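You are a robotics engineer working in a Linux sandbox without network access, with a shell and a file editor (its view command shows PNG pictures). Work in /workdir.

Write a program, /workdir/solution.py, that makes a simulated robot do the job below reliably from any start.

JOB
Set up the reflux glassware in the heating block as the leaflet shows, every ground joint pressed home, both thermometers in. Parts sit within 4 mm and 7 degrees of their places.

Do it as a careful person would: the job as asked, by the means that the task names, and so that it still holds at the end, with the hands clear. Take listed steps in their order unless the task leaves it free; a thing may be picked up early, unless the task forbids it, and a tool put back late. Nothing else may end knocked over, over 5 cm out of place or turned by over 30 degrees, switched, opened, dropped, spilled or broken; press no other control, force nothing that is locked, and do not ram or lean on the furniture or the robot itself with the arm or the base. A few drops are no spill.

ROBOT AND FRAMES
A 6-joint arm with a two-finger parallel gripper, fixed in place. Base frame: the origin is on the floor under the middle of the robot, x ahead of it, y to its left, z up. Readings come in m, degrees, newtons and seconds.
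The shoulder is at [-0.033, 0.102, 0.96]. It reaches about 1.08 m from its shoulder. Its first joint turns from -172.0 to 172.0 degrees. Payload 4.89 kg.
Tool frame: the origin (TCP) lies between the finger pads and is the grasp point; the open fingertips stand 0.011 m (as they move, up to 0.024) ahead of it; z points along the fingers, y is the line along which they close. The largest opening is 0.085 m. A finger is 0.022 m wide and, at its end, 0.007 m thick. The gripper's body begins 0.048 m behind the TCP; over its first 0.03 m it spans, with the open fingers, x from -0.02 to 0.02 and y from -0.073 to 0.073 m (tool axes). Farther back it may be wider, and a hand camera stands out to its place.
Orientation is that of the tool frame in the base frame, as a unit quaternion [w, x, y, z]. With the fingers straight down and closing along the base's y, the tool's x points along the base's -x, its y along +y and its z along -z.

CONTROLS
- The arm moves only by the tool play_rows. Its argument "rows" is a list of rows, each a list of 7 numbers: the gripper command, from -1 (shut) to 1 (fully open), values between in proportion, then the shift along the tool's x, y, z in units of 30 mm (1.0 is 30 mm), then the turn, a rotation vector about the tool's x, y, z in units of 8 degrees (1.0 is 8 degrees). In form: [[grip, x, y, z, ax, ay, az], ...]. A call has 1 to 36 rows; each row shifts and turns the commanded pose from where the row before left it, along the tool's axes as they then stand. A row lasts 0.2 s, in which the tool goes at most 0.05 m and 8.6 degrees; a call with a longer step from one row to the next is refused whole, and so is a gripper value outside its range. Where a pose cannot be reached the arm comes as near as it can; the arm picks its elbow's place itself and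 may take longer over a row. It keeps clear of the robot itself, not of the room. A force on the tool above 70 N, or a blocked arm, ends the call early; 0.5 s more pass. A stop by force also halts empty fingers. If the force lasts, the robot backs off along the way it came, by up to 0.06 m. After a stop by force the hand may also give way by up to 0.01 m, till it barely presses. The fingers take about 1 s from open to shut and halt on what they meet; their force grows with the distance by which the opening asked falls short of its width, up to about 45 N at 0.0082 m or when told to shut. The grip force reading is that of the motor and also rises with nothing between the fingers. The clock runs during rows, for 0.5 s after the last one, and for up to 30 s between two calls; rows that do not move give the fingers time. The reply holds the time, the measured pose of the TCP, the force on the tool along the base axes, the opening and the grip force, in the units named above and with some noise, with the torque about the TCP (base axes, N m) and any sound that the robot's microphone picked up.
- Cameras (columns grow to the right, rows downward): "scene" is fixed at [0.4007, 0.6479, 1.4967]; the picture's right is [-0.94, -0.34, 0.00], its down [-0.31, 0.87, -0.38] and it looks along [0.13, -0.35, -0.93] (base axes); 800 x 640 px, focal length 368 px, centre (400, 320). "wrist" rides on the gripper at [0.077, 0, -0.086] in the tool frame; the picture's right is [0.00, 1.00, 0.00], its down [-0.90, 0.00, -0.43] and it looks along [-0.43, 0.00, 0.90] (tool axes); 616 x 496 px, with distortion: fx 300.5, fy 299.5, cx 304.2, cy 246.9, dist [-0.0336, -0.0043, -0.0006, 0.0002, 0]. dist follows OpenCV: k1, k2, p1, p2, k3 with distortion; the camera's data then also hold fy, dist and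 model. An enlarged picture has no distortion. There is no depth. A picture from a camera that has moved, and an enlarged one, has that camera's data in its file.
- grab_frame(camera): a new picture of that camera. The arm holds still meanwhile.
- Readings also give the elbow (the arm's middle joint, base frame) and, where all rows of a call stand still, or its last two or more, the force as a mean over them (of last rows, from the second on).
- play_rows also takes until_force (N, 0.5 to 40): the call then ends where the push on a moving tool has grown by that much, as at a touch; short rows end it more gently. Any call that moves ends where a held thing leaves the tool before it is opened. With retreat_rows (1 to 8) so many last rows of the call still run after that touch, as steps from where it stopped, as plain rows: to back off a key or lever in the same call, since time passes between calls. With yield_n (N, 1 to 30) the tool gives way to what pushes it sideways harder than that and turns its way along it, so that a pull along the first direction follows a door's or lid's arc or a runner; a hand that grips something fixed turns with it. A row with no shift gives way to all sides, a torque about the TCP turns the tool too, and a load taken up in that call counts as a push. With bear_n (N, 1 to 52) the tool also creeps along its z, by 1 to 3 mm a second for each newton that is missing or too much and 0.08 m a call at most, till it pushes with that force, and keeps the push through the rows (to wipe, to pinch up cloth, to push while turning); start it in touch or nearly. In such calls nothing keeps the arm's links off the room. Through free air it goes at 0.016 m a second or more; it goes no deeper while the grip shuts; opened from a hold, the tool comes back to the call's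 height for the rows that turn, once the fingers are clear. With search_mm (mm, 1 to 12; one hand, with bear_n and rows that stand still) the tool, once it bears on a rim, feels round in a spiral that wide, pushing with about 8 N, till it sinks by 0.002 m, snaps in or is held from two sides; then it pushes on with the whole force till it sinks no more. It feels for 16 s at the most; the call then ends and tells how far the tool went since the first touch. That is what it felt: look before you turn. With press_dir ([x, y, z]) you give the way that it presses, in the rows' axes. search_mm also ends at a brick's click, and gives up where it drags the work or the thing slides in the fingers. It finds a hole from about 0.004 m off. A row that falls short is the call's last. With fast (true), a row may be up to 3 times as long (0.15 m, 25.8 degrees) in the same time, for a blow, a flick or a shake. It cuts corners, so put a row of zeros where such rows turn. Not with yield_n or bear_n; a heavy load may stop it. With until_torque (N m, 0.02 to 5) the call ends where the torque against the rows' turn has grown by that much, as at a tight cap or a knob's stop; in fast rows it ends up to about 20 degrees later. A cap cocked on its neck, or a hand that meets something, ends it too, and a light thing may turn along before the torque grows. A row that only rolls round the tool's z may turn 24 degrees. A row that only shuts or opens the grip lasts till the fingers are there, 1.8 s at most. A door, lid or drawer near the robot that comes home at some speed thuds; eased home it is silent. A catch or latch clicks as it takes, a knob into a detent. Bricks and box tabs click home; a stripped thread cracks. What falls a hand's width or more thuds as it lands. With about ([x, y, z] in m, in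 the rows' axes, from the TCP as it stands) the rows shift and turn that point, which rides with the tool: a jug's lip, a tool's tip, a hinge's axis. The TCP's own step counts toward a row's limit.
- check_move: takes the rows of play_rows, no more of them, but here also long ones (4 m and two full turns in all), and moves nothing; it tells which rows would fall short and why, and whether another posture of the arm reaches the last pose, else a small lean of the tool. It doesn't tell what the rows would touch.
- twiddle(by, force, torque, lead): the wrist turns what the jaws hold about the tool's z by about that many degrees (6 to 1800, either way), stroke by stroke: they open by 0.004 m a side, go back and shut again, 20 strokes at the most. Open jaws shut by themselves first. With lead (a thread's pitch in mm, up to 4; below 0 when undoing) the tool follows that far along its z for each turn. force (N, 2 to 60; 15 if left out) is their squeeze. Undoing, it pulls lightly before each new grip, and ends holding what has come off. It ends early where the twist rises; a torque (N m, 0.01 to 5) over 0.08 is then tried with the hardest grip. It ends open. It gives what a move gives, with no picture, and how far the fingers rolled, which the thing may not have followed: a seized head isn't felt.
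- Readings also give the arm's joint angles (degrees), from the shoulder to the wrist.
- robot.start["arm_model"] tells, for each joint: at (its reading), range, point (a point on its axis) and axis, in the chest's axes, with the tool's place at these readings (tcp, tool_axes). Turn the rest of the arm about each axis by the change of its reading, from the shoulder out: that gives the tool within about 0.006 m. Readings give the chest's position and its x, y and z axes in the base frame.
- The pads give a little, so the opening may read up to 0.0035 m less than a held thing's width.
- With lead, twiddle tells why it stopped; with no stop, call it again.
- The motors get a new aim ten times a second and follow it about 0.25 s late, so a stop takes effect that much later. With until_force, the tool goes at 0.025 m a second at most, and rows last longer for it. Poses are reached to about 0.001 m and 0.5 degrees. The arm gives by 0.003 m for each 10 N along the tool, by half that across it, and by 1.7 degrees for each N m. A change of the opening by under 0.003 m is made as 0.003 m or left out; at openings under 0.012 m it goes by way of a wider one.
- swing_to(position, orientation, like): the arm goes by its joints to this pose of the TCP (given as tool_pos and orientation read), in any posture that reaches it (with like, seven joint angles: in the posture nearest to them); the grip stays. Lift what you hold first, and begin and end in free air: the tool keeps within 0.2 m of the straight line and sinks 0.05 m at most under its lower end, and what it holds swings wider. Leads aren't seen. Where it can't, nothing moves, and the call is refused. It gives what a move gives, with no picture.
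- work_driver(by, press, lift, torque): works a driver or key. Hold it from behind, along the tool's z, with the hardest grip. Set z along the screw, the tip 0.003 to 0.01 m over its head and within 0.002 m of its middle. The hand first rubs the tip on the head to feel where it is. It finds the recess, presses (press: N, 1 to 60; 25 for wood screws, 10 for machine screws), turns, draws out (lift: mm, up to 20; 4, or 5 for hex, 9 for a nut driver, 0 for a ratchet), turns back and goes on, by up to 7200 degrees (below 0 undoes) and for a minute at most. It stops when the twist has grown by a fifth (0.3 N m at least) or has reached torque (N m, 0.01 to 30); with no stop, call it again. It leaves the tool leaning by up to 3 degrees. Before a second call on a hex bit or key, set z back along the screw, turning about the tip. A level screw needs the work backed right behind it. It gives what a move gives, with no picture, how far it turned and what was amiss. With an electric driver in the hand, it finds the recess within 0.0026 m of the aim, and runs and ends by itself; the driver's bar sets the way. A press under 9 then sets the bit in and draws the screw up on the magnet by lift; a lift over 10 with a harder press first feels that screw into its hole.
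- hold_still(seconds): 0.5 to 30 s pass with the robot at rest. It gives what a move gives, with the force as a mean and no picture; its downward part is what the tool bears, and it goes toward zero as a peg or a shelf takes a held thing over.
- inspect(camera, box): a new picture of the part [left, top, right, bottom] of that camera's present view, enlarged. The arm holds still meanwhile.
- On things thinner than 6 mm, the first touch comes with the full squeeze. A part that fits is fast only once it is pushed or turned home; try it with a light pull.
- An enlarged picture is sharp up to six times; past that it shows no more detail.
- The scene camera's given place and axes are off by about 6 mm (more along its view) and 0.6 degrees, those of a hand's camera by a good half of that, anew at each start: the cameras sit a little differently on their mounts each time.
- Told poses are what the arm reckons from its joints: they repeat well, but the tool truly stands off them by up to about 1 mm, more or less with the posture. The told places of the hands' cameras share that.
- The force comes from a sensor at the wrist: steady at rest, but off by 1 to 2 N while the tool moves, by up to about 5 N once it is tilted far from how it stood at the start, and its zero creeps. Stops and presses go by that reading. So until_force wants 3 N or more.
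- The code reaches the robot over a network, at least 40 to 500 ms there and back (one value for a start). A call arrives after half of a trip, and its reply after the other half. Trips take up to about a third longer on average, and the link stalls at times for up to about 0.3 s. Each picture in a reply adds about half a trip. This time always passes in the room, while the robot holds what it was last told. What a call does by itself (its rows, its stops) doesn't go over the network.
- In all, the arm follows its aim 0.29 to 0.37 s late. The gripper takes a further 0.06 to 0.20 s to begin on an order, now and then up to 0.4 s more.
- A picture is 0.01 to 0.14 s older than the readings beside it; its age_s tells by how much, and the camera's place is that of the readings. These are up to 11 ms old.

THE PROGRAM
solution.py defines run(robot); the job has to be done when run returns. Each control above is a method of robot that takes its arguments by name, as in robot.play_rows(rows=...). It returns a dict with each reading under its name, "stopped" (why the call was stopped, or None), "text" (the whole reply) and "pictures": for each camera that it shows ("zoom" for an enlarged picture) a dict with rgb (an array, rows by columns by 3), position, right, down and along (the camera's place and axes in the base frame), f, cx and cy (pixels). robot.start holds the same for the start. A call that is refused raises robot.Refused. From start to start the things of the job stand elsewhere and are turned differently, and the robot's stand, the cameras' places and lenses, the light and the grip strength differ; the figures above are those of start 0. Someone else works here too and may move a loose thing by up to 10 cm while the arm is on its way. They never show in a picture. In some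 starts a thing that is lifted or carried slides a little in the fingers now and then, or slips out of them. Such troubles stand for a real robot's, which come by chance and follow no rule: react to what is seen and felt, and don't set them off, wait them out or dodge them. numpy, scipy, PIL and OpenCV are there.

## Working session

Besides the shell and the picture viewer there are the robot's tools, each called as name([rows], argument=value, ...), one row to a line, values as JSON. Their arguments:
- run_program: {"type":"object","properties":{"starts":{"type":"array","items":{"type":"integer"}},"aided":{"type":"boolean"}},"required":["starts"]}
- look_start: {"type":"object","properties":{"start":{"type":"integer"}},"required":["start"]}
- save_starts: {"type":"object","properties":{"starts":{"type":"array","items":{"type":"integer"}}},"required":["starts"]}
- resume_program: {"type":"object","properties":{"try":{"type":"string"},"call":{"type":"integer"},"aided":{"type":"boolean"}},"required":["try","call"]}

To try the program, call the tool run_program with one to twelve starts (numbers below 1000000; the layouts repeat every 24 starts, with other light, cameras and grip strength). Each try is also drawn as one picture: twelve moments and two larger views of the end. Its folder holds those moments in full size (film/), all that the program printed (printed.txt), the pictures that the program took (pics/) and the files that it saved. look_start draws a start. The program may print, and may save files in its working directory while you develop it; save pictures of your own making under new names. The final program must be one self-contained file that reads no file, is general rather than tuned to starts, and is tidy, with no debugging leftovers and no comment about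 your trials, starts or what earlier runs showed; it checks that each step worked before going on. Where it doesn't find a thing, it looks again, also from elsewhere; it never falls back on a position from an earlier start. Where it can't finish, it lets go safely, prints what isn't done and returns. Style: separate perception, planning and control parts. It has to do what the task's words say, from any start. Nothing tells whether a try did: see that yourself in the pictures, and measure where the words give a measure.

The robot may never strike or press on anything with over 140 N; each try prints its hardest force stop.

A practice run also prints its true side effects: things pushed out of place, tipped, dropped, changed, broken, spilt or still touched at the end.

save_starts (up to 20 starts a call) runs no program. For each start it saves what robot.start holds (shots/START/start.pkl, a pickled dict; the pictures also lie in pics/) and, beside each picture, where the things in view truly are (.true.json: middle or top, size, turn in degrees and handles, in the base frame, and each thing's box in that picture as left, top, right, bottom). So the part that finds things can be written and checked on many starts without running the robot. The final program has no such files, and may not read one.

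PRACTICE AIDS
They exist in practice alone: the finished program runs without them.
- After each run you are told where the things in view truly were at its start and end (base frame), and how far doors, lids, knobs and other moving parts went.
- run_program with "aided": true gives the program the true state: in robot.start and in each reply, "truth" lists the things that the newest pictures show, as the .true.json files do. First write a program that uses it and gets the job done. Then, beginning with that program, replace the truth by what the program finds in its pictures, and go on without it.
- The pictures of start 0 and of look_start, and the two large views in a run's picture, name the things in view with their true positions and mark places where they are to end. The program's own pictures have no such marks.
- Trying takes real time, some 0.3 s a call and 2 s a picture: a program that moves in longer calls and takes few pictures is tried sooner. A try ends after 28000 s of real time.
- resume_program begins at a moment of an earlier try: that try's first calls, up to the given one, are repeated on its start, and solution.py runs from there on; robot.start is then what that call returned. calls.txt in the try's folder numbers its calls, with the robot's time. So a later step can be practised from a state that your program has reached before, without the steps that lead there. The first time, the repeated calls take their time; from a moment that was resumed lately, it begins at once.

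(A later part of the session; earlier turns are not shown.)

```bash
cd /workdir && cat src/c_vision.py
```

```text
# ======================================================================================
# Perception
# ======================================================================================

class View:
    """An undistorted picture with the place of its camera."""

    def __init__(self, picture, mount, fingers):
        """fingers: balls (x, y, z, radius) in the camera's frame that block its sight."""
        self.rgb = picture['rgb']
        self.f = float(picture['f'])
        self.middle = np.array([picture['cx'], picture['cy']]) - 0.5
        self.size = np.array(self.rgb.shape[1::-1])
        u, _, vt = np.linalg.svd(np.c_[picture['right'], picture['down'], picture['along']])
        self.told = Pose(u @ vt, np.array(picture['position'], float))
        self.camera = self.told @ mount
        self.fingers = fingers[fingers[:, 2] > 2 * fingers[:, 3]]
        self.heeded = self.unblocked = self._beside_fingers(1 * MM)

    def _beside_fingers(self, margin):
        mask = np.ones(self.rgb.shape[:2], np.float32)
        for x, y, z, r in self.fingers:
            column, row = self.middle + self.f * np.array([x, y]) / z
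            cv2.circle(mask, (int(column), int(row)), int(self.f * (r + margin) / z), 0, -1)
        return mask

    def project(self, points):
        v = self.camera.to_local(points)
        return self.middle + self.f * v[..., :2] / np.maximum(v[..., 2:], 1e-3)

    def holds(self, pixels, margin=3):
        return ((pixels > margin) & (pixels < self.size - 1 - margin)).all(-1)

    def shows(self, pixels):
        """Which pixels lie in the picture and beside the fingers."""
        column, row = np.clip(pixels, 0, self.size - 1).astype(int).T
        return self.holds(pixels) & (self.unblocked[row, column] > 0)

    def scale(self, point):
        """Pixels per metre at that point."""
        return self.f / max(self.camera.to_local(point)[2], 0.02)

    def scale_at(self, height):
        """Pixels per metre where the middle of the picture meets that height."""
        sight = self.camera.R @ [*((self.size / 2 - self.middle) / self.f), 1]
        return self.f * abs(sight[2]) / (self.camera.p[2] - height)

    def contour(self, shape, pose, step):
        """World points of the shape's visible edges, their pixels and their normals in the picture."""
        points, tangents = shape.contour(pose.to_local(self.camera.p), step)
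        points = pose.to_world(points)
        pixels = self.project(points)
        along = unit(self.project(points + 1e-4 * tangents @ pose.R.T) - pixels)
        return points, pixels, np.c_[along[:, 1], -along[:, 0]]

    @lru_cache(maxsize=12)
    def blurred(self, sigma):
        return cv2.GaussianBlur(np.sqrt(self.rgb.astype(np.float32) + 8), (0, 0), sigma)

    @lru_cache(maxsize=16)
    def grain(self):
        """Per pixel, the direction of fine edges as a doubled angle; 1 long where one is clear."""
        fine = self.blurred(blur_step(0.7)) - self.blurred(blur_step(2.8))
        gx = cv2.Sobel(fine, cv2.CV_32F, 1, 0)
        gy = cv2.Sobel(fine, cv2.CV_32F, 0, 1)
        xx, yy, xy = (cv2.GaussianBlur(t.sum(2), (0, 0), 1.0) for t in (gx * gx, gy * gy, gx * gy))
        noise = np.float32(4 * np.percentile(xx + yy, 40) + 1e-3)
        return np.dstack([xx - yy, 2 * xy]) / (xx + yy + noise)[..., None]

    @lru_cache(maxsize=16)
    def tint(self):
        """Per pixel, red against blue and green against both, as logarithms."""
        r, g, b = np.moveaxis(2 * np.log(self.blurred(2.0)), 2, 0)
        return np.dstack([r - b, g - (r + b) / 2])

    def blind_to(self, hulls):
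        """From now on, searches pass over what lies in front of or behind these sets of points."""
        self.heeded = self._beside_fingers(6 * MM)
        for points in hulls:
            depth = self.camera.to_local(points)[:, 2] - 0.03
            ahead, behind = depth > 0, depth <= 0
            share = (depth[ahead][:, None] / (depth[ahead][:, None] - depth[behind]))[..., None]
            cut = points[ahead][:, None] * (1 - share) + points[behind] * share
            if ahead.any():
                corners = np.clip(self.project(np.r_[points[ahead], cut.reshape(-1, 3)]), -30000, 30000)
                cv2.fillConvexPoly(self.heeded, cv2.convexHull(corners.astype(np.int32)), 0)
        self.field.cache_clear()

    @lru_cache(maxsize=16)
    def field(self, sigma, signed):
        """What searches match: the grain, or if signed the way to the brighter side; then what is heeded."""
        if signed:
            slope = np.dstack(np.gradient(np.log(self.blurred(sigma).sum(2)))[::-1]) * sigma
            values = slope / (np.linalg.norm(slope, axis=2, keepdims=True) + 0.04) * self.heeded[..., None]
        else:
            values = cv2.GaussianBlur(self.grain() * self.heeded[..., None], (0, 0), sigma)
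        return np.dstack([values, self.heeded]).astype(np.float32)


def blur_step(sigma):
    """The nearest of a few degrees of blur (px), so that blurred pictures can be used again."""
    return 2 ** (round(2 * np.log2(max(sigma, 0.7))) / 2)


def sample(image, pixels):
    """Image values at a (rows, columns, 2) array of pixels; 0 outside."""
    return cv2.remap(image, np.asarray(pixels, np.float32), None, cv2.INTER_LINEAR)


def doubled(normals):
    return np.c_[normals[:, 0] ** 2 - normals[:, 1] ** 2, 2 * normals[:, 0] * normals[:, 1]]


def nearest_edges(view, pixels, normals, reach):
    """For each contour pixel, the offset along its normal to the likeliest edge, and a weight."""
    image = view.blurred(blur_step(reach / 6))
    step = max(0.5, reach / 10)
    offsets = np.arange(-round(reach / step) - 2, round(reach / step) + 3) * step
    line = pixels[:, None] + offsets[None, :, None] * normals[:, None]
    beside = (normals[:, ::-1] * [-1, 1])[:, None] * max(1.5, reach / 5)
    profile = sum(sample(image, line + k * beside) for k in (-1, 0, 1))
    slope = np.linalg.norm(profile[:, 2:] - profile[:, :-2], axis=2)
    offsets, line = offsets[1:-1], line[:, 1:-1]
    agrees = np.clip((sample(view.grain(), line) * doubled(normals)[:, None]).sum(2), 0, 1)
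    peak = (slope[:, 1:-1] >= slope[:, :-2]) & (slope[:, 1:-1] > slope[:, 2:])
    merit = np.sqrt(slope) * agrees * np.exp(-(offsets / reach) ** 2)
    best = np.argmax(merit[:, 1:-1] * peak, 1) + 1
    rows = np.arange(len(best))
    a, b, c = slope[rows, best - 1], slope[rows, best], slope[rows, best + 1]
    offset = offsets[best] + step * np.clip((a - c) / (2 * (a - 2 * b + c) - 1e-6), -0.5, 0.5)
    return offset, agrees[rows, best] * peak[rows, best - 1] * view.holds(pixels, reach + 3)


def edge_equations(view, shape, pose, reach, step):
    """Contour points, the way each moves its edge (px per m), the edge's offset (px) and a weight."""
    points, pixels, normals = view.contour(shape, pose, step)
    inside = view.shows(pixels)
    if not inside.any():
        return np.zeros((0, 3)), np.zeros((0, 3)), np.zeros(0), np.zeros(0)
    points, pixels, normals = points[inside], pixels[inside], normals[inside]
    reach = max(reach * view.scale(points.mean(0)), 1.5)
    offset, weight = nearest_edges(view, pixels, normals, reach)
    v = view.camera.to_local(points)
    way = np.c_[normals, -(normals * v[:, :2]).sum(1) / v[:, 2]] * (view.f / v[:, 2:])
    spread = reach / 2.5
    return points, way @ view.camera.R.T, offset, weight / (1 + (offset / spread) ** 2) / spread ** 2


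def fit(views, shape, pose, freedom, axes=np.eye(3), pivot=None, reaches=(2.5, 1.8, 1.2, 0.8, 0.6, 0.5, 0.5)):
    """Moves the pose till the shape's edges lie on those of the pictures.

    freedom: how far the pose may be off, as three shifts along and three turns about the axes.
    """
    freedom = np.maximum(np.asarray(freedom, float), 1e-7)
    pivot = np.zeros(3) if pivot is None else pivot
    moved = np.zeros(6)
    for reach in np.repeat(reaches, 2):
        about = pose.to_world(pivot)
        normal, pull = np.diag(1 / freedom ** 2), -moved / freedom ** 2
        for view in views:
            points, way, offset, weight = edge_equations(view, shape, pose, reach * MM, 1.5 * MM)
            rows = np.c_[way @ axes, np.cross(points - about, way) @ axes]
            normal += rows.T @ (rows * weight[:, None])
            pull += rows.T @ (offset * weight)
        step = np.linalg.solve(normal, pull)
        pose = pose.turned(axes @ step[3:], about).shifted(axes @ step[:3])
        moved += step
    return pose


def support(views, shape, pose):
    """The share of the shape's edges that the pictures show where they should be."""
    values = []
    for view in views:
        _, pixels, normals = view.contour(shape, pose, 1.5 * MM)
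        inside = view.shows(pixels)
        if inside.any():
            values.append((sample(view.grain(), pixels[None, inside])[0] * doubled(normals[inside])).sum(1))
    return float(np.concatenate(values).mean()) if values else 0.0


def sweep(views, shape, poses, shifts, tolerance, step=4 * MM, signed=False, fewest=0):
    """Edge support of every pose at every shift: an array of poses by shifts.

    signed: only outlines count that are brighter inside than outside.
    fewest: so many edge points count in any case, so that no pose gains by hiding faint ones.
    """
    scores = np.zeros((len(poses), len(shifts)), np.float32)
    counts = np.zeros_like(scores)
    whole = np.ones((len(poses), 1), np.float32)
    for view in views:
        values = view.field(blur_step(tolerance * view.scale(poses[0].p)), signed)
        moves = (shifts @ view.camera.R).astype(np.float32)
        for i, pose in enumerate(poses):
            points, _, normals = view.contour(shape, pose, step)
            if not len(points):
                continue
            v = view.camera.to_local(points).astype(np.float32)
            zoom = np.float32(view.f) / np.maximum(v[:, 2] + moves[:, 2:], np.float32(1e-3))
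            seen = cv2.remap(values, (v[:, 0] + moves[:, :1]) * zoom + np.float32(view.middle[0]),
                             (v[:, 1] + moves[:, 1:2]) * zoom + np.float32(view.middle[1]), cv2.INTER_NEAREST)
            wanted = (normals if signed else doubled(normals)).astype(np.float32)
            scores[i] += seen[..., 0] @ wanted[:, 0] + seen[..., 1] @ wanted[:, 1]
            counts[i] += seen[..., 2].sum(1)
            whole[i] = max(whole[i], len(points))
    return scores / np.maximum(counts, np.maximum(0.85 * whole, fewest))
```

```bash
cd /workdir && cat src/d_find.py
```

```text
def grid(frame, xs, ys):
    """Points of a level grid in that frame."""
    x, y = np.meshgrid(xs, ys, indexing='ij')
    return frame.to_world(np.c_[x.ravel(), y.ravel(), np.zeros(x.size)])


def patch_of_cells(point, height, radius, step):
    span = np.arange(-radius, radius + step / 2, step)
    return grid(upright([*point[:2], height]), span, span)


def mosaic(views, points, plane):
    """plane(view) at the points, as the mean over the views that show them; 0 where none does."""
    total, count = np.zeros(len(points)), np.zeros(len(points))
    for view in views:
        pixels = view.project(points)
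        inside = view.shows(pixels)
        if inside.any():
            column, row = np.rint(pixels[inside]).astype(int).T
            total[inside] += plane(view)[row, column]
            count += inside
    return total / np.maximum(count, 1)


def hulls(name, pose, margin):
    """Sets of points whose convex hulls cover a thing."""
    def box(low, high):
        return np.array(np.meshgrid(*np.c_[np.array(low) - margin, np.array(high) + margin])).reshape(3, -1).T
    if name == 'leaflet':
        width, depth, height = LEAFLET + 12 * MM
        sets = [np.r_[box((-width, -depth, 0), (width, depth, 0)), box((-width, 0, height), (width, 0, height))]]
    elif name in FURNITURE:
        sets = [box(np.array(low) * MM, np.array(high) * MM) for low, high in FURNITURE[name]]
    else:
        ring = np.array([level(w) for w in np.arange(12) * np.pi / 6])
        sets = [np.r_[ring * (r + margin) + [x, 0, low - margin], ring * (r + margin) + [x, 0, high + margin]]
                for x, low, high, r in np.array(PARTS[name].bulk) * MM]
    return [pose.to_world(points) for points in sets]


def pass_over(views, things, margin=4 * MM):
    """Makes searches in these views pass over things that are known already."""
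    known = [points for name, pose in things.items() for points in hulls(name, pose, margin)]
    for view in views:
        view.blind_to(known)


def scan(views, shape, poses, cells, tolerance, step, signed=False, each=1):
    """Tries the poses, given at the origin, on every cell: (score, pose), best first.

    Each patch of cells gives its best poses that differ in their direction.
    """
    squares = np.floor((cells[:, :2] - cells[:, :2].min(0, initial=9)) / 0.09)
    _, patches = np.unique(squares, axis=0, return_inverse=True)
    axes = np.array([pose.axis for pose in poses])
    found = []
    for patch in range(patches.max(initial=-1) + 1):
        points = cells[patches.ravel() == patch]
        middle = points.mean(0)
        near = [view for view in views if view.holds(view.project(middle), -0.09 * view.scale(middle))]
        scores = sweep(near, shape, [pose.shifted(middle) for pose in poses], points - middle, tolerance, step, signed)
        for _ in range(min(each, len(poses))):
            i, j = np.unravel_index(scores.argmax(), scores.shape)
            found.append((float(scores[i, j]), poses[i].shifted(points[j])))
            scores[axes @ axes[i] > np.cos(30 * DEG)] = -1
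    return sorted(found, key=lambda entry: -entry[0])


def fit_level(views, shape, pose, reaches, pivot=None):
    """A fit that only slides and turns the thing on the bench."""
    return fit(views, shape, pose, [10 * MM, 10 * MM, 0, 0, 0, 10 * DEG], pivot=pivot, reaches=reaches)


def assign(options, apart):
    """One (score, pose) for each thing, so that no two claim the same place and the scores sum highest."""
    def merit(choice):
        middles = [pose.to_world(PARTS[name].middle if name in PARTS else np.zeros(3))[:2]
                   for name, (_, pose) in zip(options, choice)]
        clashes = sum(np.linalg.norm(a - b) < apart for a, b in combinations(middles, 2))
        return sum(score for score, _ in choice) - clashes
    return dict(zip(options, max(product(*options.values()), key=merit)))


def calibrate(views, shape, pose):
    """Finds how the hand camera truly sits on its mount, from several views of one level thing.

    The first step goes by where each view on its own shows the thing.
    """
    freedom = np.r_[[20 * MM] * 3, 1e-7, 1e-7, 5 * DEG, [4 * MM] * 3, [0.4 * DEG] * 3]
    mount = views[0].told.inverse() @ views[0].camera
    moved = np.r_[np.zeros(6), mount.p, turn_vector(mount.R)]
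    turned = [upright([0, 0, 0], heading_of(pose.R[:, 0]) + angle * DEG) for angle in range(-8, 9, 2)]
    cells = patch_of_cells(pose.p, pose.p[2], 0.036, 0.002)
    sightings = [scan([view], shape, turned, cells, 2 * MM, 4 * MM)[0][1] for view in views]
    for reach in np.repeat((6, 4, 2.5, 1.5, 1.0, 0.7, 0.6), 3):
        normal, pull = np.diag(1 / freedom ** 2), -moved / freedom ** 2
        for view, seen in zip(views, sightings):
            points, way, offset, weight = edge_equations(view, shape, seen, reach * MM, 3 * MM)
            offset = offset + (way * (points - pose.to_world(seen.to_local(points)))).sum(1)
            eye = view.camera
            rows = np.c_[way, np.cross(points - pose.p, way), -way @ eye.R, -np.cross(points - eye.p, way) @ eye.R]
            normal += rows.T @ (rows * weight[:, None])
            pull += rows.T @ (offset * weight)
        step = np.linalg.solve(normal, pull)
        moved += step
        pose = pose.turned(step[3:6], pose.p).shifted(step[:3])
        mount, sightings = Pose(turn(moved[9:]), moved[6:9].copy()), [pose] * len(views)
        for view in views:
            view.camera = view.told @ mount
    return mount, max(pose, pose.turned(UP * np.pi, pose.p), key=lambda pose: support(views, shape, pose))


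# ---- the bench and its furniture

def find_rim(views, frame, middle, outward, length):
    """How far from the middle the first long line lies that runs across the outward way: (score, distance)."""
    half = np.cross(UP, outward) * length / 2 / MM
    steps = np.arange(0.1, 0.72, 0.002)
    scores = sweep(views, Shape().outline([half, -half]), [frame @ upright(middle)],
                   steps[:, None] * (frame.R @ outward), 1.5 * MM, 10 * MM)[0]
    return scores.max(), steps[np.argmax(scores >= 0.8 * scores.max())]


def find_bench(views, frame, things):
    """Corrects the frame in the middle of the bench's front edge by the rims that are seen."""
    pass_over(views, things, 10 * MM)
    score, front = find_rim(views, frame, [0.25, 0, 0], np.array([-1, 0, 0]), 0.9)
    ahead = 0.25 - front if score > 0.4 else 0.0
    score, side, sign = max((*find_rim(views, frame, [0.27, 0, 0], np.array([0, sign, 0]), 0.4), sign)
                            for sign in (1, -1))
    return frame @ upright([ahead, sign * (side - BENCH_WIDTH / 2) if score > 0.2 else 0.0, 0])


def centre_leaflet(views, pose):
    """Slides the leaflet along its foot till it covers the most of the edge that is seen there."""
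    width, depth, _ = LEAFLET
    foot = Shape().outline([(-5, -depth / MM, 0), (5, -depth / MM, 0)])
    steps = np.arange(-36, 37) * 0.01
    edge = sweep(views, foot, [pose], steps[:, None] * pose.R[:, 0], 3 * MM, signed=True)[0]
    cover = np.convolve(edge - 0.3 * (edge != 0), np.abs(steps) < width + MM, 'same')
    return pose.shifted(pose.R[:, 0] * steps[cover > cover.max() - 0.2].mean())


def find_furniture(views, name, cells, count=1):
    """Likely poses of the block, a rack or the leaflet, best first: (score, pose)."""
    headings = np.arange(0, 180, 5) * DEG
    if name == 'leaflet':
        headings = np.arange(-135, -44, 3) * DEG + BENCH_HEADING
    outline = SHAPES['block top' if name == 'block' else name]
    poses, found = [upright([0, 0, 0], way) for way in headings], []
    for score, pose in scan(views, outline, poses, cells, 3 * MM, 12 * MM, signed=True):
        if len(found) < count and all(np.linalg.norm(pose.p - other.p) > 0.1 for _, other in found):
            pose = fit_level(views, outline, pose, (7, 5, 3, 2))
            if name == 'block':
                both = [fit_level(views, SHAPES[name], pose.turned(UP * way, pose.p), (2, 1.5)) for way in (0, np.pi)]
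                pose = max(both, key=lambda pose: support(views, SHAPES[name], pose))
            found.append((score, centre_leaflet(views, pose) if name == 'leaflet' else pose))
    return found


def find_block_and_leaflet(views, frame):
    """The poses of those of the two that are seen."""
    things = {}
    for name, near, far, half in (('leaflet', 0.38, 0.72, 0.48), ('block', 0.03, 0.52, 0.56)):
        pass_over(views, things)
        cells = grid(frame, np.arange(near, far, 0.006), np.arange(-half, half, 0.006))
        score, pose = find_furniture(views, name, cells)[0]
        if score > 0.45:
            things[name] = pose
    return things


def find_racks(views, cells, things):
    """The poses of the racks that are seen. They are told apart by their sizes and by what stands in them."""
    pass_over(views, things)
    cells = cells[coloured(views, 'wood', cells + UP * 0.04)]
    racks = {rack: find_furniture(views, rack, cells, 3) for rack, _ in RACKS.values() if len(cells)}
    for name, (rack, _) in RACKS.items():
        for i, (score, pose) in enumerate(racks.get(rack, [])):
            racks[rack][i] = score + max(0.0, find_in_rack(views, name, pose)[0] - 0.5), pose
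    return {rack: pose for rack, (score, pose) in assign(racks, 0.08).items() if score > 0.35}


# ---- loose parts

def resting(name, rest, heading=0.0):
    """The pose of a part that rests on a level top, with its middle over the origin."""
    tilt, roll, height = rest
    R = turn(UP * heading) @ turn([0, tilt * DEG, 0]) @ turn(UP * roll * DEG)
    return Pose(R, -R @ PARTS[name].middle * [1, 1, 0] + UP * height * MM)


def clutter(views, points, window):
    """Above 0 near the points where the views show more edges than a bare top has, known things aside."""
    def density(view):
        sharp = (np.linalg.norm(view.grain(), axis=2) > 0.6) * view.heeded
        size = int(window * view.scale_at(points[0, 2])) | 1
        return cv2.blur(sharp, (size, size))
    return mosaic(views, points, density) - 0.06


def unknown_spots(views, cells, things):
    """A few points, near which lies all that the views show on these cells besides the known things."""
    pass_over(views, things, 8 * MM)
    weights, points = clutter(views, cells + UP * 0.012, 24 * MM), []
    while weights.max() > 0 and len(points) < 14:
        spots, shares = cells[weights > 0], weights[weights > 0]
        near = max(cKDTree(spots).query_ball_point(spots, 0.05), key=lambda near: shares[near].sum())
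        points.append(spots[near].mean(0))
        weights[np.linalg.norm(cells - points[-1], axis=1) < 0.065] = 0
    return points


def coloured(views, name, points):
    """Near which points the views show that colour."""
    grey = np.median([np.median(view.tint()[::8, ::8], (0, 1)) for view in views], 0)

    def near(view):
        size = int(20 * MM * view.scale_at(points[0, 2])) | 1
        strong = ((view.tint() - grey) @ COLOURS[name] > 1) * view.heeded
        return cv2.dilate(strong, np.ones((size, size), np.uint8))
    return mosaic(views, points, near) > 0


def racked(name, pose):
    return name in RACKS and pose.axis[2] > 0.9


def in_rack(name):
    """What can be seen of a part that stands in its rack."""
    rack, height = RACKS[name]
    return Group([(name, IDENTITY)], floor=FURNITURE[rack][0][1][2] * MM - height)


def find_in_rack(views, name, rack):
    """Where a part stands in that rack: (how surely, pose). About 1 is a usual sighting."""
    holes = grid(rack, np.arange(-0.075, 0.076, 0.002), np.arange(-0.012, 0.013, 0.002))
    pass_over(views, {})
    shape = in_rack(name)
    pose = scan(views, shape, [upright(UP * RACKS[name][1])], holes, 1.5 * MM, 3 * MM)[0][1]
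    pose = fit(views, shape, pose, [3 * MM, 3 * MM, 0, 1 * DEG, 1 * DEG, 0], reaches=(2.5, 1.8, 1.2))
    return support(views, shape, pose) / PARTS[name].clear, pose


def find_on_bench(views, name, cells, things, count=4, by_colour=True):
    """Likely poses of a part whose middle is over one of the cells, best first: (how surely, pose)."""
    part, shape = PARTS[name], SHAPES[name]
    pass_over(views, things, 3 * MM)
    found = []
    for rest in part.rests:
        middles = cells + resting(name, rest).to_world(part.middle)
        likely = clutter(views, middles, 24 * MM + part.middle[0]) > 0
        if by_colour and name in COLOURS:
            likely &= coloured(views, name, middles)
        headings = np.arange(0, 360, 5 if part.length < 0.1 else 3) * DEG if rest[0] % 180 else [0.0]
        poses = [resting(name, rest, way) for way in headings]
        found += scan(views, shape, poses, cells[likely], 1.2 * MM, 4 * MM, each=2)
    fitted = []
    for _, pose in sorted(found, key=lambda entry: -entry[0])[:3 * count]:
        pose = fit_level(views, shape, pose, (2.5, 1.8, 1.2, 0.8), part.middle)
        joint, *single = [float(sweep(some, shape, [pose], np.zeros((1, 3)), 0, 1.5 * MM)[0, 0])
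                          for some in [views] + [[view] for view in views]]
        fitted.append((min(joint, max(single)) / part.clear, pose))
    return sorted(fitted, key=lambda entry: -entry[0])[:count]


def refine(views, name, pose, height):
    """The exact pose of a loose part, from close views: (how surely, pose)."""
    part, shape = PARTS[name], SHAPES[name]
    if racked(name, pose):
        shape = in_rack(name)
        pose = fit(views, shape, pose, [3 * MM, 3 * MM, 0.03 * MM, 1 * DEG, 1 * DEG, 0], pivot=part.grip)
    else:
        pose = fit(views, shape, pose, [3 * MM] * 3 + [3 * DEG] * 3, pivot=part.middle)
        middle = pose.to_world(part.middle)
        for rest in part.rests:
            flat = resting(name, rest, heading_of(pose.axis)).shifted([*middle[:2], height])
            askew = angle_between(flat.axis, pose.axis) + (name == 'head') * angle_between(flat.R[:, 0], pose.R[:, 0])
            if askew < 5 * DEG and abs(flat.to_world(part.middle)[2] - middle[2]) < 3 * MM:
                pose = fit(views, shape, flat, [3 * MM, 3 * MM, 0.03 * MM, 0, 0, 3 * DEG], pivot=part.middle,
                           reaches=(1.2, 0.8, 0.6, 0.5))
                break
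    scores = np.array([support([view], shape, pose) for view in views]) / part.clear
    return min(scores.mean(), 2 * scores.min()), pose


# ---- parts in the hand and in their places

def find_in_hand(views, name, tool, gripped, doubt, touch=None):
    """The pose in the tool frame of a part that may have slid between the pads since it was gripped.

    doubt: how likely it is that the part has slid other than along its axis.
    touch: the plane (normal, offset) of a mouth in the tool frame, when the part met its rim or its bottom.
    """
    part, shape = PARTS[name], SHAPES[name]

    def centred(pose):
        return fit(views, shape, pose, [0, 1 * MM, 0, 0.3 * DEG, 0, 0.3 * DEG], tool.R, part.grip, (1.5, 1, 0.7, 0.5))
    pose, step = centred(tool @ gripped), 0.7 * MM
    grip, hinge = pose.to_world(part.grip), tool.R[:, 1]
    turns = np.arange(-40, 41) * step / part.grip[2]
    turns = turns[np.abs(turns) < 16 * DEG]
    across, along = np.array(list(product(np.arange(-16, 17) * step, np.arange(-42, 15) * step))).T
    slides = across[:, None] * np.cross(hinge, pose.axis) + along[:, None] * pose.axis
    poses = [pose.turned(hinge * angle, grip) for angle in turns]
    seen = sum(view.shows(view.contour(shape, pose, 2 * MM)[1]).sum() for view in views)
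    scores = sweep(views, shape, poses, slides, 0.35 * MM, 2 * MM, fewest=seen) / part.clear
    aside, down = (across / MM) ** 2 + (turns[:, None] / DEG) ** 2, (along / MM) ** 2
    odds = np.exp(-aside / 0.6) * (np.exp(-down / 0.6) + 0.1 / (1 + down / 25)) + doubt / (1 + (aside + down) / 25) ** 2
    odds *= np.exp((scores - scores.max()) / 0.04)
    ends = tool.to_local(np.array([option.p for option in poses])[:, None] + slides)
    if touch is not None:
        sunk = (touch[1] - ends @ touch[0]) / MM
        odds *= np.exp(-(sunk / 1.1) ** 2) + 0.1 * np.exp(-((sunk - part.depth) / 2) ** 2) + 1e-4
    best = np.unravel_index(odds.argmax(), odds.shape)
    near = odds * (np.linalg.norm(ends - ends[best], axis=2) < 1.5 * MM)
    near /= near.sum()
    return tool.inverse() @ centred(pose.turned(hinge * (near.sum(1) @ turns), grip).shifted(near.sum(0) @ slides))


def stack_of(names):
    """The poses of these mounted parts in the frame of the vial, whose x points to the side neck."""
    poses = {'vial': IDENTITY}
    for name in names:
        part = PARTS[name]
        if part.carrier in poses:
            poses[name] = poses[part.carrier] @ upright((np.array(part.mouth) - UP * part.depth) * MM)
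    return poses


def stack_shape(names):
    return Group(stack_of(names).items(), floor=PARTS['vial'].depth * MM)


def find_stack(views, names, vial, leaning):
    """The pose of the vial, which can turn in the block with all that it carries, and lean by about that angle."""
    shape, pivot = stack_shape(names), np.array([0, 0, 15 * MM])
    about = vial.to_world(pivot)
    pass_over(views, {})
    span = np.linspace(-1.5, 1.5, 7) * leaning
    searches = [[(x, y, 0) for x in span for y in span]]
    if 'head' in names:
        searches = 2 * ([[UP * angle for angle in np.arange(-30, 31, 2) * DEG]] + searches)
    for turns in searches:
        options = [vial.turned(vector, about) for vector in turns]
        vial = options[int(sweep(views, shape, options, np.zeros((1, 3)), 1.2 * MM, 3 * MM).argmax())]
    return fit(views, shape, vial, [0.3 * MM, 0.3 * MM, 0.1 * MM, leaning, leaning, 3 * DEG * ('head' in names)],
               pivot=pivot, reaches=(1.8, 1.2, 0.8, 0.6, 0.5))


def find_in_seat(views, name, seat):
    """A part that should be in this seat: (how surely, how far it stands proud)."""
    part = PARTS[name]
    shape = Group([(name, IDENTITY)], floor=part.depth * MM)
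    pass_over(views, {})
    rises = np.arange(-2 * MM, min(part.depth * MM, 0.03), 0.7 * MM)
    sides = np.arange(-3, 3.1, 1) * MM if name in ('dial', 'stem') else np.array([-0.7, 0, 0.7]) * MM
    shifts = np.array([(x, y, z) for x in sides for y in sides for z in rises])
    scores = sweep(views, shape, [seat], shifts, 0.5 * MM, 1.5 * MM)[0] - 0.03 * (np.abs(shifts[:, 2]) > 1.5 * MM)
    pose = fit(views, shape, seat.shifted(shifts[scores.argmax()]), [1 * MM] * 3 + [1 * DEG] * 3,
               pivot=np.array([0, 0, (part.depth * MM + part.length) / 2]), reaches=(1.2, 0.8, 0.6, 0.5))
    return support(views, shape, pose) / part.clear, float((pose.p - seat.p) @ seat.axis)
```

```bash
cd /workdir && cat src/e_plan.py
```

```text
# ======================================================================================
# Planning
# ======================================================================================

CAMERA = Pose(np.array([[0, 1, 0], [-0.9025, 0, -0.4305], [-0.4305, 0, 0.9025]]).T,
              np.array([0.0768, 0, -0.0862]))        # the hand camera in the tool frame
FULL_OPENING = 0.085
HOVER = 0.024                                        # of a part's end over the mouth that it is to enter
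PAD_HALF_WIDTH, PAD_LENGTH = 11 * MM, 37.5 * MM


def fingertip(opening):
    """How far ahead of the TCP the fingers end; they swing on links."""
    return 24.5 * MM - 57 * MM * (1 - np.sqrt(1 - ((opening / 2 - 6 * MM) / (57 * MM)) ** 2))


def hand_balls(opening):
    """Balls (x, y, z, radius) in the tool frame that fill the hand."""
    y, tip, wide = opening / 2 / MM, fingertip(opening) / MM, opening / FULL_OPENING
    finger = [(x, y + 3.3, tip - back, 3.3) for x in (-8, 0, 8) for back in np.arange(3, 38, 5)]
    finger += [(0, y + 6.5, tip - back, 6.5) for back in (13, 21, 29, 37)]
    for t in np.linspace(0, 1, 6):
        for side in (-1, 1):
            finger.append((7 * side, y + 24 + t * (32 + 10 * wide - y), tip - 48 - t * (tip + 14 + 26 * wide), 7))
            finger.append((11 * side, y + 7 + t * (6 - y), tip - 45 - t * (tip + 32), 7))
    finger += [(x, y + 15, tip - 45, 7) for x in (-5, 5)]
    balls = finger + [(x, -y, z, r) for x, y, z, r in finger]
    balls += [(0, y, z, 21) for y in (-21, 0, 21) for z in (-69, -88)]
    balls += [(28 * np.cos(w), 28 * np.sin(w), -113, 11) for w in np.arange(10) * np.pi / 5]
    balls += [(0, 0, z, 41) for z in range(-140, -280, -25)]
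    balls += [(79, y, -98, 19) for y in (-6, 6)] + [(62, 0, -110, 12), (48, 0, -117, 12)]
    balls += [(-40, y, z, 16) for y in (-8, 8) for z in (-93, -113)]
    return np.array(balls) * MM


def part_balls(name):
    """Balls in a part's frame that fill it."""
    return np.array([(x, 0, z, r) for x, low, high, r in PARTS[name].bulk
                     for z in np.linspace(min(low + r, (low + high) / 2), max(high - r, (low + high) / 2),
                                          int((high - low) / 8) + 1)]) * MM


def placed(balls, pose):
    return np.c_[pose.to_world(balls[:, :3]), balls[:, 3]]


def tool_axes(heading, lean):
    """Fingers down, the camera toward the heading; a lean above 0 lifts the camera's side."""
    x = UP * np.sin(lean) + level(heading) * np.cos(lean)
    z = level(heading) * np.sin(lean) - UP * np.cos(lean)
    return np.c_[x, np.cross(z, x), z]


class Arm:
    """Kinematics of the arm, with the elbow up and the wrist as at the start."""
    UPPER, FORE, OFFSET, WRIST, TOOL = 0.425, 0.392, 0.134, 0.1, 0.242
    LOW = np.array([-165, -85, 10, -58, 25, -171]) * DEG
    HIGH = np.array([165, 105, 158, 262, 155, 171]) * DEG

    def __init__(self, start):
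        self.base = np.array(start['chest position']) + start['arm_model']['point'][0]

    def joints(self, pose, slack=0.0):
        """Joint angles for the pose of the tool, or None where it is out of reach."""
        x, y, z = pose.R.T
        wrist = pose.p - self.TOOL * z - self.base
        q1 = heading_of(wrist) - np.arcsin(min(1.0, self.OFFSET / np.hypot(*wrist[:2])))
        ahead, left = level(q1), level(q1 + np.pi / 2)
        link = unit(np.cross(z, left))
        out, up = (wrist - self.WRIST * link) @ ahead, wrist[2] - self.WRIST * link[2]
        cos = (out ** 2 + up ** 2 - self.UPPER ** 2 - self.FORE ** 2) / (2 * self.UPPER * self.FORE)
        if abs(cos) > 1:
            return None
        q3 = np.arccos(cos)
        q2 = np.arctan2(out, up) - np.arctan2(self.FORE * np.sin(q3), self.UPPER + self.FORE * cos)
        q = np.array([q1, q2, q3, q2 + q3 + np.arctan2(link[2], link @ ahead), np.arccos(z @ left),
                      np.arctan2(y @ link, -x @ link)])
        return q if ((q > self.LOW - slack) & (q < self.HIGH + slack)).all() else None

    def chain(self, q):
        """The pose of the tool, and balls that fill the arm."""
        ahead, left = level(q[0]), level(q[0] + np.pi / 2)
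        elbow = self.base + self.UPPER * (np.sin(q[1]) * ahead + np.cos(q[1]) * UP)
        wrist = elbow + self.FORE * (np.sin(q[1] + q[2]) * ahead + np.cos(q[1] + q[2]) * UP)
        pitch = q[3] - q[1] - q[2]
        link = np.cos(pitch) * ahead + np.sin(pitch) * UP
        z = np.cos(q[4]) * left + np.sin(q[4]) * np.cross(left, link)
        x = -np.cos(q[5]) * link - np.sin(q[5]) * np.cross(z, link)
        corner = wrist + self.OFFSET * left
        limbs = [(self.base + 0.138 * left, elbow + 0.138 * left, 0.065, 8), (elbow, wrist, 0.05, 12),
                 (wrist - 0.02 * left, corner, 0.046, 5), (corner - 0.02 * link, corner + self.WRIST * link, 0.046, 4)]
        balls = np.vstack([np.c_[np.linspace(a, b, n), np.full(n, r)] for a, b, r, n in limbs])
        return Pose(np.c_[x, np.cross(z, x), z], corner + self.WRIST * link + self.TOOL * z), balls

    def strain(self, q):
        """0 in easy postures, growing to 1 at the end of a joint's range."""
        room = np.minimum(q - self.LOW, self.HIGH - q) / (np.array([20, 20, 35, 20, 25, 15]) * DEG)
        return float(np.clip(1 - room, 0, 1).max())


def box_distance(points, low, high):
    out = np.maximum(low - points, points - high)
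    return np.linalg.norm(np.maximum(out, 0), axis=-1) + np.minimum(out.max(-1), 0)


def distance_to(name, pose, points):
    """Signed distance from the points to a thing."""
    v = pose.to_local(points)
    if name in PARTS:
        x, low, high, r = np.array(PARTS[name].bulk).T[:, :, None] * MM
        side = np.hypot(v[:, 0] - x, v[:, 1]) - r
        end = np.maximum(low - v[:, 2], v[:, 2] - high)
        return (np.hypot(np.maximum(side, 0), np.maximum(end, 0)) + np.minimum(np.maximum(side, end), 0)).min(0)
    if name == 'leaflet':
        width, depth, height = LEAFLET
        face = (np.abs(v[:, 1]) * height + v[:, 2] * depth - depth * height) / np.hypot(depth, height)
        return np.maximum(np.maximum(np.abs(v[:, 0]) - width, face), v[:, 2] - height) - 4 * MM
    return np.min([box_distance(v, np.array(low) * MM, np.array(high) * MM) for low, high in FURNITURE[name]], 0)


@dataclass
class Bench:
    """What is known of the bench and the things on it."""
    frame: Pose                                    # the middle of its front edge, with x ahead
    things: dict = field(default_factory=dict)     # name: pose
    mounted: list = field(default_factory=list)    # the parts that are in place

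    @property
    def height(self):
        return self.frame.p[2]

    def distance(self, points, without=()):
        """Distance from each point to the nearest thing, or to the wall at the bench's right end."""
        found = [self.frame.to_local(points)[:, 1] + BENCH_WIDTH / 2]
        found += [distance_to(name, pose, points) for name, pose in self.things.items() if name not in without]
        return np.min(found, 0)

    def gap(self, balls, without=()):
        return float((self.distance(balls[:, :3], without) - balls[:, 3]).min())

    def headroom(self, balls):
        return float((balls[:, 2] - balls[:, 3]).min() - self.height)

    def place_block(self, block):
        """Notes where the block is, and with it all that stands in it."""
        motion = block @ self.things.get('block', block).inverse()
        self.things.update({name: motion @ self.things[name] for name in self.mounted}, block=block)

    def place_stack(self, vial):
        """Notes where the vial is, and with it all that it carries."""
        self.things.update({name: vial @ pose for name, pose in stack_of(self.mounted).items()})

    def put_in(self, name, seat):
        self.mounted.append(name)
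        self.things[name] = seat
        if name == 'head':
            self.place_stack(Pose(seat.R, self.things['vial'].p))

    def riders(self, name):
        return [other for other in self.mounted if PARTS[other].carrier == name]

    def take_out(self, name):
        """Notes that a part is no longer in its place, nor what it carried."""
        for rider in self.riders(name):
            self.take_out(rider)
        self.mounted.remove(name)
        del self.things[name]

    def askew(self):
        """The turn that would make the side neck point to the spare holes."""
        if 'head' not in self.mounted:
            return 0.0
        return wrap(heading_of(self.things['block'].R[:, 0]) - heading_of(self.things['head'].R[:, 0]))

    def seat(self, name, heading=0.0):
        """The pose of a part that is in place, turned by the heading from how the leaflet shows it."""
        part = PARTS[name]
        carrier = self.things[part.carrier]
        origin = carrier.to_world(np.array(part.mouth) * MM) - carrier.axis * part.depth * MM
        ahead = self.things['block'].R[:, 0]
        y = unit(np.cross(carrier.axis, ahead))
        return Pose(np.c_[np.cross(y, carrier.axis), y, carrier.axis] @ turn(UP * heading), origin)


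def lift_off(name, pose):
    """The straight lift that takes a part clear of where it rests."""
    return 0.062 * pose.axis if racked(name, pose) else 0.04 * UP


def next_aim(missed, sideways):
    """Where to try next for a mouth that was not at the missed offsets; it may be farther off sideways."""
    span = np.arange(-6, 6.1, 0.25) * MM
    offsets = np.stack(np.meshgrid(span, span, indexing='ij'), -1)
    spread = ((offsets ** 2).sum(2) - 0.5 * (offsets @ sideways) ** 2) / (0.8 * MM) ** 2
    odds = (1 + spread / 3) ** -2.5
    for offset in missed:
        odds *= 1.02 - np.exp(-(np.linalg.norm(offsets - offset, axis=2) / (1.1 * MM)) ** 6)
    caught = cv2.GaussianBlur(odds, (0, 0), 2.5)
    return offsets[np.unravel_index(caught.argmax(), caught.shape)]


@dataclass(frozen=True)
class Grasp:
    tool: Pose         # where the tool is when it grips
    part: Pose         # the part in the tool frame
    width: float
    opening: float     # of the fingers on the way in and out
    entry: np.ndarray  # from the grip to where the way in begins
    cost: float


class Planner:
    """Chooses paths, views, grasps and places that the arm reaches without touching anything."""

    def __init__(self, arm, bench):
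        self.arm, self.bench = arm, bench
        self.shunned = []      # poses of the tool at which a grip has failed

    def body(self, q, balls):
        pose, limbs = self.arm.chain(q)
        return np.vstack([placed(balls, pose), limbs])

    def room(self, poses, balls, without=(), slack=0.0):
        """The least gap of hand and arm to the things over these poses; -1 if one is out of reach."""
        joints = [self.arm.joints(pose, slack) for pose in poses]
        if any(q is None for q in joints):
            return -1.0
        body = np.vstack([self.body(q, balls) for q in joints])
        return min(self.bench.gap(body, without), self.bench.headroom(body[body[:, 3] > 0.04]) - 0.01)

    # ---- paths

    def route(self, start, goal, balls):
        """Poses of the tool from start to goal, over the top of whatever stands between them."""
        slack = 5 * DEG
        ends = [self.arm.joints(pose, slack) for pose in (start, goal)]
        if any(q is None for q in ends):
            return None
        bodies = [self.body(q, balls) for q in ends]
        at_ends = [min(self.bench.gap(body), self.bench.headroom(body)) for body in bodies]
        lifts = ((0, 0), (0.04, 0), (0.09, 0), (0.07, 0.05), (0.15, 0.02), (0.15, 0.1), (0.24, 0.06), (0.24, 0.16),
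                 (0.34, 0.14), (0.34, 0.28), (0.45, 0.3))

        def line(a, b):
            steps = int(np.abs(b - a).max() / (1.5 * DEG)) + 1
            return list(np.linspace(a, b, steps + 1))

        def clear(joints, needed):
            """needed(i): the gap that the i-th posture has to keep."""
            for i in sorted(range(0, len(joints), 2), key=lambda i: (i * 7) % 16):
                body = self.body(joints[i], balls)
                if min(self.bench.gap(body), self.bench.headroom(body)) < needed(i):
                    return False
            return True

        for margin in (0.03, 0.012):
            ways = []
            for pose, q, gap in zip((start, goal), ends, at_ends):
                inward = -level(heading_of(pose.p - self.arm.base))
                raised = [(up + back, self.arm.joints(pose.shifted(UP * up + inward * back), slack))
                          for up, back in lifts]
                least = min(margin, 0.6 * gap - MM if gap > 0 else gap - MM)
                ways.append([(cost, line(q, top)) for cost, top in raised
                             if top is not None and clear(line(q, top), lambda i: least)])
            pairs = sorted(((a + b, out, back) for a, out in ways[0] for b, back in ways[1]), key=lambda pair: pair[0])
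            for cost, out, back in pairs:
                across = line(out[-1], back[-1])
                near = cost == 0 and np.linalg.norm(start.p - goal.p) < 0.03 and len(across) < 12
                needed = min(margin, 0.6 * min(at_ends)) if near else margin
                if clear(across, lambda i: needed):
                    return [self.arm.chain(q)[0] for q in out + across + back[::-1]][:-1] + [goal]
        return None

    def way_out(self, tool, balls):
        """Where the hand can go straight from a tight spot."""
        ways = [0.05 * unit(UP * share - tool.axis * (1 - share)) for share in (0, 0.25, 0.5, 0.75, 1)]

        def merit(way):
            gaps = [self.room([tool.shifted(way * t)], balls, slack=5 * DEG) for t in (0.15, 0.3, 0.5, 0.75, 1)]
            return min(min(gaps), 3 * MM) + 0.1 * gaps[-1]
        return tool.shifted(max(ways, key=merit))

    # ---- views

    def viewpoint(self, now, point, distance, slant, balls, avoid=(), subject=(), heading=None):
        """A pose from which the hand camera sees the point at about that slant from the vertical.

        avoid: earlier lines of sight, from which this one should differ.
        """
        here = self.arm.joints(now, 10 * DEG)
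        options = []
        for way in np.arange(0, 360, 15) * DEG if heading is None else heading + np.arange(-60, 61, 15) * DEG:
            for lean in np.arange(-45, 51, 5) * DEG:
                axes = tool_axes(way, lean)
                sight = axes @ turn([0, 10 * DEG, 0]) @ CAMERA.axis
                for far in (distance, distance + 0.06, distance + 0.14):
                    pose = Pose(axes, point - far * sight - axes @ CAMERA.p)
                    q = self.arm.joints(pose)
                    if q is None:
                        continue
                    cost = abs(angle_between(sight, -UP) - slant) / (10 * DEG) + (far - distance) / 0.05
                    cost += self.arm.strain(q) + (0 if here is None else 0.4 * np.abs(q - here).max())
                    cost += sum(max(0.0, 1 - angle_between(sight, old) / (50 * DEG)) * 6 for old in avoid)
                    cost += 0 if heading is None else 4 * abs(way - heading)
                    options.append((cost, q, pose))
        options.sort(key=lambda option: option[0])
        best = None
        for cost, q, pose in options:
            if best is not None and cost > best[0]:
                break
            body = self.body(q, balls)
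            if min(self.bench.gap(body), self.bench.headroom(body)) < 0.03:
                continue
            eye = pose.to_world(CAMERA.p)
            ray = point + np.linspace(0.02, 0.2, 19)[:, None] * unit(eye - point)
            passes = self.bench.distance(ray, (*subject, 'unseen furniture', 'unseen parts')).min()
            cost += 4 * max(0.0, 1 - passes / 0.02)
            if best is None or cost < best[0]:
                best = cost, pose
        return None if best is None else best[1]

    # ---- grasps

    def grip_pose(self, name, pose, hold, axes):
        """The tool with these axes, placed so that the pads lie along that stretch of the part."""
        x, low, high, width = np.array(hold) * MM
        tip = fingertip(width)
        middle = pose.to_world([x, 0, (low + high) / 2])
        corners = np.array([(sx * PAD_HALF_WIDTH, sy * (width / 2 + 12 * MM), tip) for sx in (-1, 1) for sy in (-1, 1)])
        line = np.linspace(-0.04, 0.04, 161)
        tool = Pose(axes, middle - axes[:, 2] * (tip - 13 * MM))
        for _ in range(3):
            lack = self.bench.height + 1.8 * MM - tool.to_world(corners)[:, 2].min()
            tool = tool.shifted(UP * max(lack, 0.0))
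            v = tool.to_local(middle + line[:, None] * pose.axis)
            on_pad = (np.abs(v[:, 0]) < PAD_HALF_WIDTH) & (v[:, 2] < tip) & (v[:, 2] > tip - PAD_LENGTH)
            if on_pad.sum() < 16:
                return None
            slide = -line[on_pad].mean()
            if x == 0 and hold == PARTS[name].holds[0]:
                slide = max(slide, PARTS[name].floor * MM - pose.to_local(tool.to_world(corners))[:, 2].min())
            tool = tool.shifted(slide * pose.axis)
        return tool

    def failures_near(self, tool):
        return sum(np.linalg.norm(tool.p - other.p) < 0.015
                   and np.linalg.norm(turn_vector(tool.R @ other.R.T)) < 18 * DEG for other in self.shunned)

    def side_grips(self, name, pose, holds):
        """Ways to close the fingers across the part's axis: (tool, width, cost)."""
        if abs(pose.axis[2]) > 0.7:
            headings = np.arange(0, 360, 15) * DEG
            if name == 'head':
                headings = heading_of(pose.R[:, 0]) + np.array([0, 180, 20, -20, 160, 200]) * DEG
            straighten = turn(np.cross(UP, pose.axis * np.sign(pose.axis[2])))
            frames = [(straighten @ tool_axes(way, lean * DEG), abs(lean) / 15)
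                      for way in headings for lean in (0, -12, 12, -25, 25, 45, 60)]
        else:
            frames = [(turn(pose.axis * roll * DEG) @ tool_axes(heading_of(pose.axis) + way, lean * DEG), abs(roll) / 7)
                      for way in (0, np.pi) for lean in (-20, -10, 0, 10, 20, 30, 37, 45, 52, 60)
                      for roll in (0, -10, 10, -20, 20)]
        return [(self.grip_pose(name, pose, hold, axes), hold[3] * MM, cost + 2.5 * rank)
                for rank, hold in enumerate(holds) for axes, cost in frames]

    def end_grips(self, name, pose):
        """Ways to take a short part that lies flat by its two ends: (tool, width, cost)."""
        length, found = PARTS[name].top, []
        if length < FULL_OPENING - 6 * MM and abs(pose.axis[2]) < 0.1:
            middle = pose.to_world(UP * length / 2)
            for way, lean in product(np.array([90, -90]) * DEG, np.array([0, -12, 12, -25, 25]) * DEG):
                axes = tool_axes(heading_of(pose.axis) + way, lean)
                beyond = (middle[2] - self.bench.height - 1.8 * MM - PAD_HALF_WIDTH * abs(np.sin(lean))) / np.cos(lean)
                tool = Pose(axes, middle + axes[:, 2] * (beyond - fingertip(length)))
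                found.append((tool, length, 2.5 + 4 * abs(lean)))
        return found

    def way_in(self, name, pose, tool, width):
        """The roomiest way for the open fingers to that grip: (how tight, opening, entry) or None."""
        best = None
        for opening in np.minimum(width + np.array([14, 7]) * MM, FULL_OPENING):
            balls = hand_balls(opening)
            if self.bench.headroom(placed(balls[balls[:, 3] > 10 * MM], tool)) < 8 * MM:
                continue
            for entry in (0.035 * UP, -0.04 * tool.axis):
                way = [tool.shifted(entry * t) for t in (0, 0.3, 0.6, 1)]
                gap = self.room(way, balls, (name,))
                body = np.vstack([placed(balls, step) for step in way])
                own = (distance_to(name, pose, body[:, :3]) - body[:, 3]).min()
                tight = 3 * max(0.0, 1 - gap / (12 * MM)) ** 2 + 2 * max(0.0, 1 - own / (6 * MM))
                if min(gap, own) > 1.5 * MM and (best is None or tight < best[0]):
                    best = tight, opening, entry
            if best is not None and best[0] < 0.5:
                break
        return best

    def grasps(self, name, pose, any_hold=False):
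        """Grasps that can be made on the part as it lies or stands, the cheapest first."""
        holds, found = PARTS[name].holds, []
        grips = self.side_grips(name, pose, holds if any_hold else holds[:1])
        for tool, width, cost in grips + (self.end_grips(name, pose) if any_hold else []):
            q = None if tool is None else self.arm.joints(tool)
            if q is None or self.arm.joints(tool.shifted(lift_off(name, pose))) is None:
                continue
            way = self.way_in(name, pose, tool, width)
            if way is not None:
                tight, opening, entry = way
                cost += tight + self.arm.strain(q) + 2 * self.failures_near(tool)
                found.append(Grasp(tool, tool.inverse() @ pose, width, opening, entry, cost))
        return sorted(found, key=lambda grasp: grasp.cost)

    # ---- places

    def mounting(self, name, held, opening):
        """The best turn about its axis at which the held part can be put in: (cost, heading) or None."""
        part, balls = PARTS[name], hand_balls(opening)
        rise = part.depth * MM + HOVER
        best = None
        for heading in np.arange(0, 360, 10) * DEG:
            pose = self.bench.seat(name, heading)
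            tool = pose @ held.inverse()
            q = self.arm.joints(tool)
            if q is None:
                continue
            cost = 1.5 * self.arm.strain(q)
            if name == 'head':
                cost += 0.5 * abs(wrap(heading))
                dial = self.bench.things['dial'].to_world(part_balls('dial')[:, :3])
                if distance_to('head', pose, dial).min() < 0.025:
                    continue
            if best is not None and cost > best[0]:
                continue
            way = [tool.shifted(UP * rise * t) for t in (0, 0.3, 0.6, 1)]
            gap = self.room(way, balls, (name, part.carrier))
            body = placed(balls, tool)
            if gap < 3 * MM or self.bench.headroom(body) < 8 * MM:
                continue
            if (distance_to(part.carrier, self.bench.things[part.carrier], body[:, :3]) - body[:, 3]).min() < MM:
                continue
            cost += 3 * max(0.0, 1 - gap / 0.02) ** 2
            if best is None or cost < best[0]:
                best = cost, heading
        return best

    def grasp_to_mount(self, name, pose):
        """The best grasp from which the part can be put straight into its place, or None."""
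        best = None
        for grasp in self.grasps(name, pose):
            lean = angle_between(grasp.part.axis, [0, 0, -1])
            cost = grasp.cost + max(0.0, lean - 38 * DEG) / (15 * DEG)
            if lean > 95 * DEG or (best is not None and cost > best[0]):
                continue
            place = self.mounting(name, grasp.part, grasp.width + 10 * MM)
            if place is not None and (best is None or cost + place[0] < best[0]):
                best = cost + place[0], grasp
        return best

    def pressing(self, name):
        """The tool with its shut fingertips on the top of a mounted part, or None."""
        top = self.bench.things[name].to_world(UP * PARTS[name].top)
        options = []
        for heading, lean in product(np.arange(0, 360, 20) * DEG, np.array([0, 10, -10, 20, -20]) * DEG):
            axes = tool_axes(heading, lean)
            tool = Pose(axes, top - axes[:, 2] * fingertip(0))
            gap = self.room([tool.shifted(UP * rise) for rise in (-0.004, 0.02)], hand_balls(0), (name,))
            if gap > 3 * MM:
                options.append((self.arm.strain(self.arm.joints(tool)) + 10 * abs(lean) - min(gap, 0.02) / 0.01, tool))
        return min(options, key=lambda option: option[0])[1] if options else None

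    def turning(self, name, angle):
        """A grasp on a mounted part and the path that turns the glassware by as much of the angle as it can."""
        vial = self.bench.things['vial']
        riders = [other for other in self.bench.mounted if other != 'dial']
        grasps = self.grasps(name, self.bench.things[name])
        for share, grasp in product((1, 0.5, 0.25), grasps):
            path = [grasp.tool.turned(vial.axis * angle * t, vial.p) for t in np.linspace(0, share, 13)[1:]]
            if self.room(path, hand_balls(grasp.opening), riders) > 4 * MM:
                return grasp, path
        return None

    def free_places(self, name, rests):
        """Poses in which a part can rest on free stretches of the bench, the handiest first."""
        spots = grid(self.bench.frame, np.arange(0.08, 0.42, 0.02), np.arange(-0.48, 0.49, 0.02))
        room = self.bench.distance(spots + UP * 0.02, (name,))
        reach = np.linalg.norm((spots - self.arm.base)[:, :2], axis=1)
        cost = 5 * np.maximum(0, 1 - room / 0.13) + np.abs(reach - 0.72) / 0.1
        cost[room < PARTS[name].length / 2 + 0.015] = np.inf
        for _ in range(5):
            if cost.min() == np.inf:
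                return
            spot = spots[cost.argmin()]
            cost[np.linalg.norm(spots - spot, axis=1) < 0.08] = np.inf
            for angle, rest in product((0, 35, -35, 70, -70, 105, -105), rests):
                if rest[0] < 180:
                    yield resting(name, rest, heading_of(self.arm.base - spot) + angle * DEG).shifted(spot)

    def laying(self, name, held, opening, place):
        """The tool's pose that rests the held part in that place, or None."""
        balls = hand_balls(opening)
        rolls = [0.0] if name == 'head' else np.arange(0, 360, 15) * DEG
        tools = [place @ upright([0, 0, 0], roll) @ held.inverse() for roll in rolls]
        for tool in sorted(tools, key=lambda tool: tool.axis[2] - 0.2 * tool.R[2, 0])[:6]:
            body = placed(balls, tool)
            if self.bench.headroom(body) > 0.5 * MM and self.bench.headroom(body[body[:, 3] > 10 * MM]) > 8 * MM \
                    and self.room([tool, tool.shifted(UP * 0.04)], balls, (name,)) > 6 * MM:
                return tool
        return None

    def relaying(self, name, pose, limit):
        """A grasp and a new place for a part, from which mounting it costs under the limit; or None."""
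        grasps = self.grasps(name, pose, any_hold=True)
        for place in self.free_places(name, PARTS[name].rests):
            grasp = next((grasp for grasp in grasps[:40] if self.laying(name, grasp.part, grasp.opening, place)), None)
            if grasp is not None and (self.grasp_to_mount(name, place) or [np.inf])[0] < limit:
                return grasp, place
        return None
```

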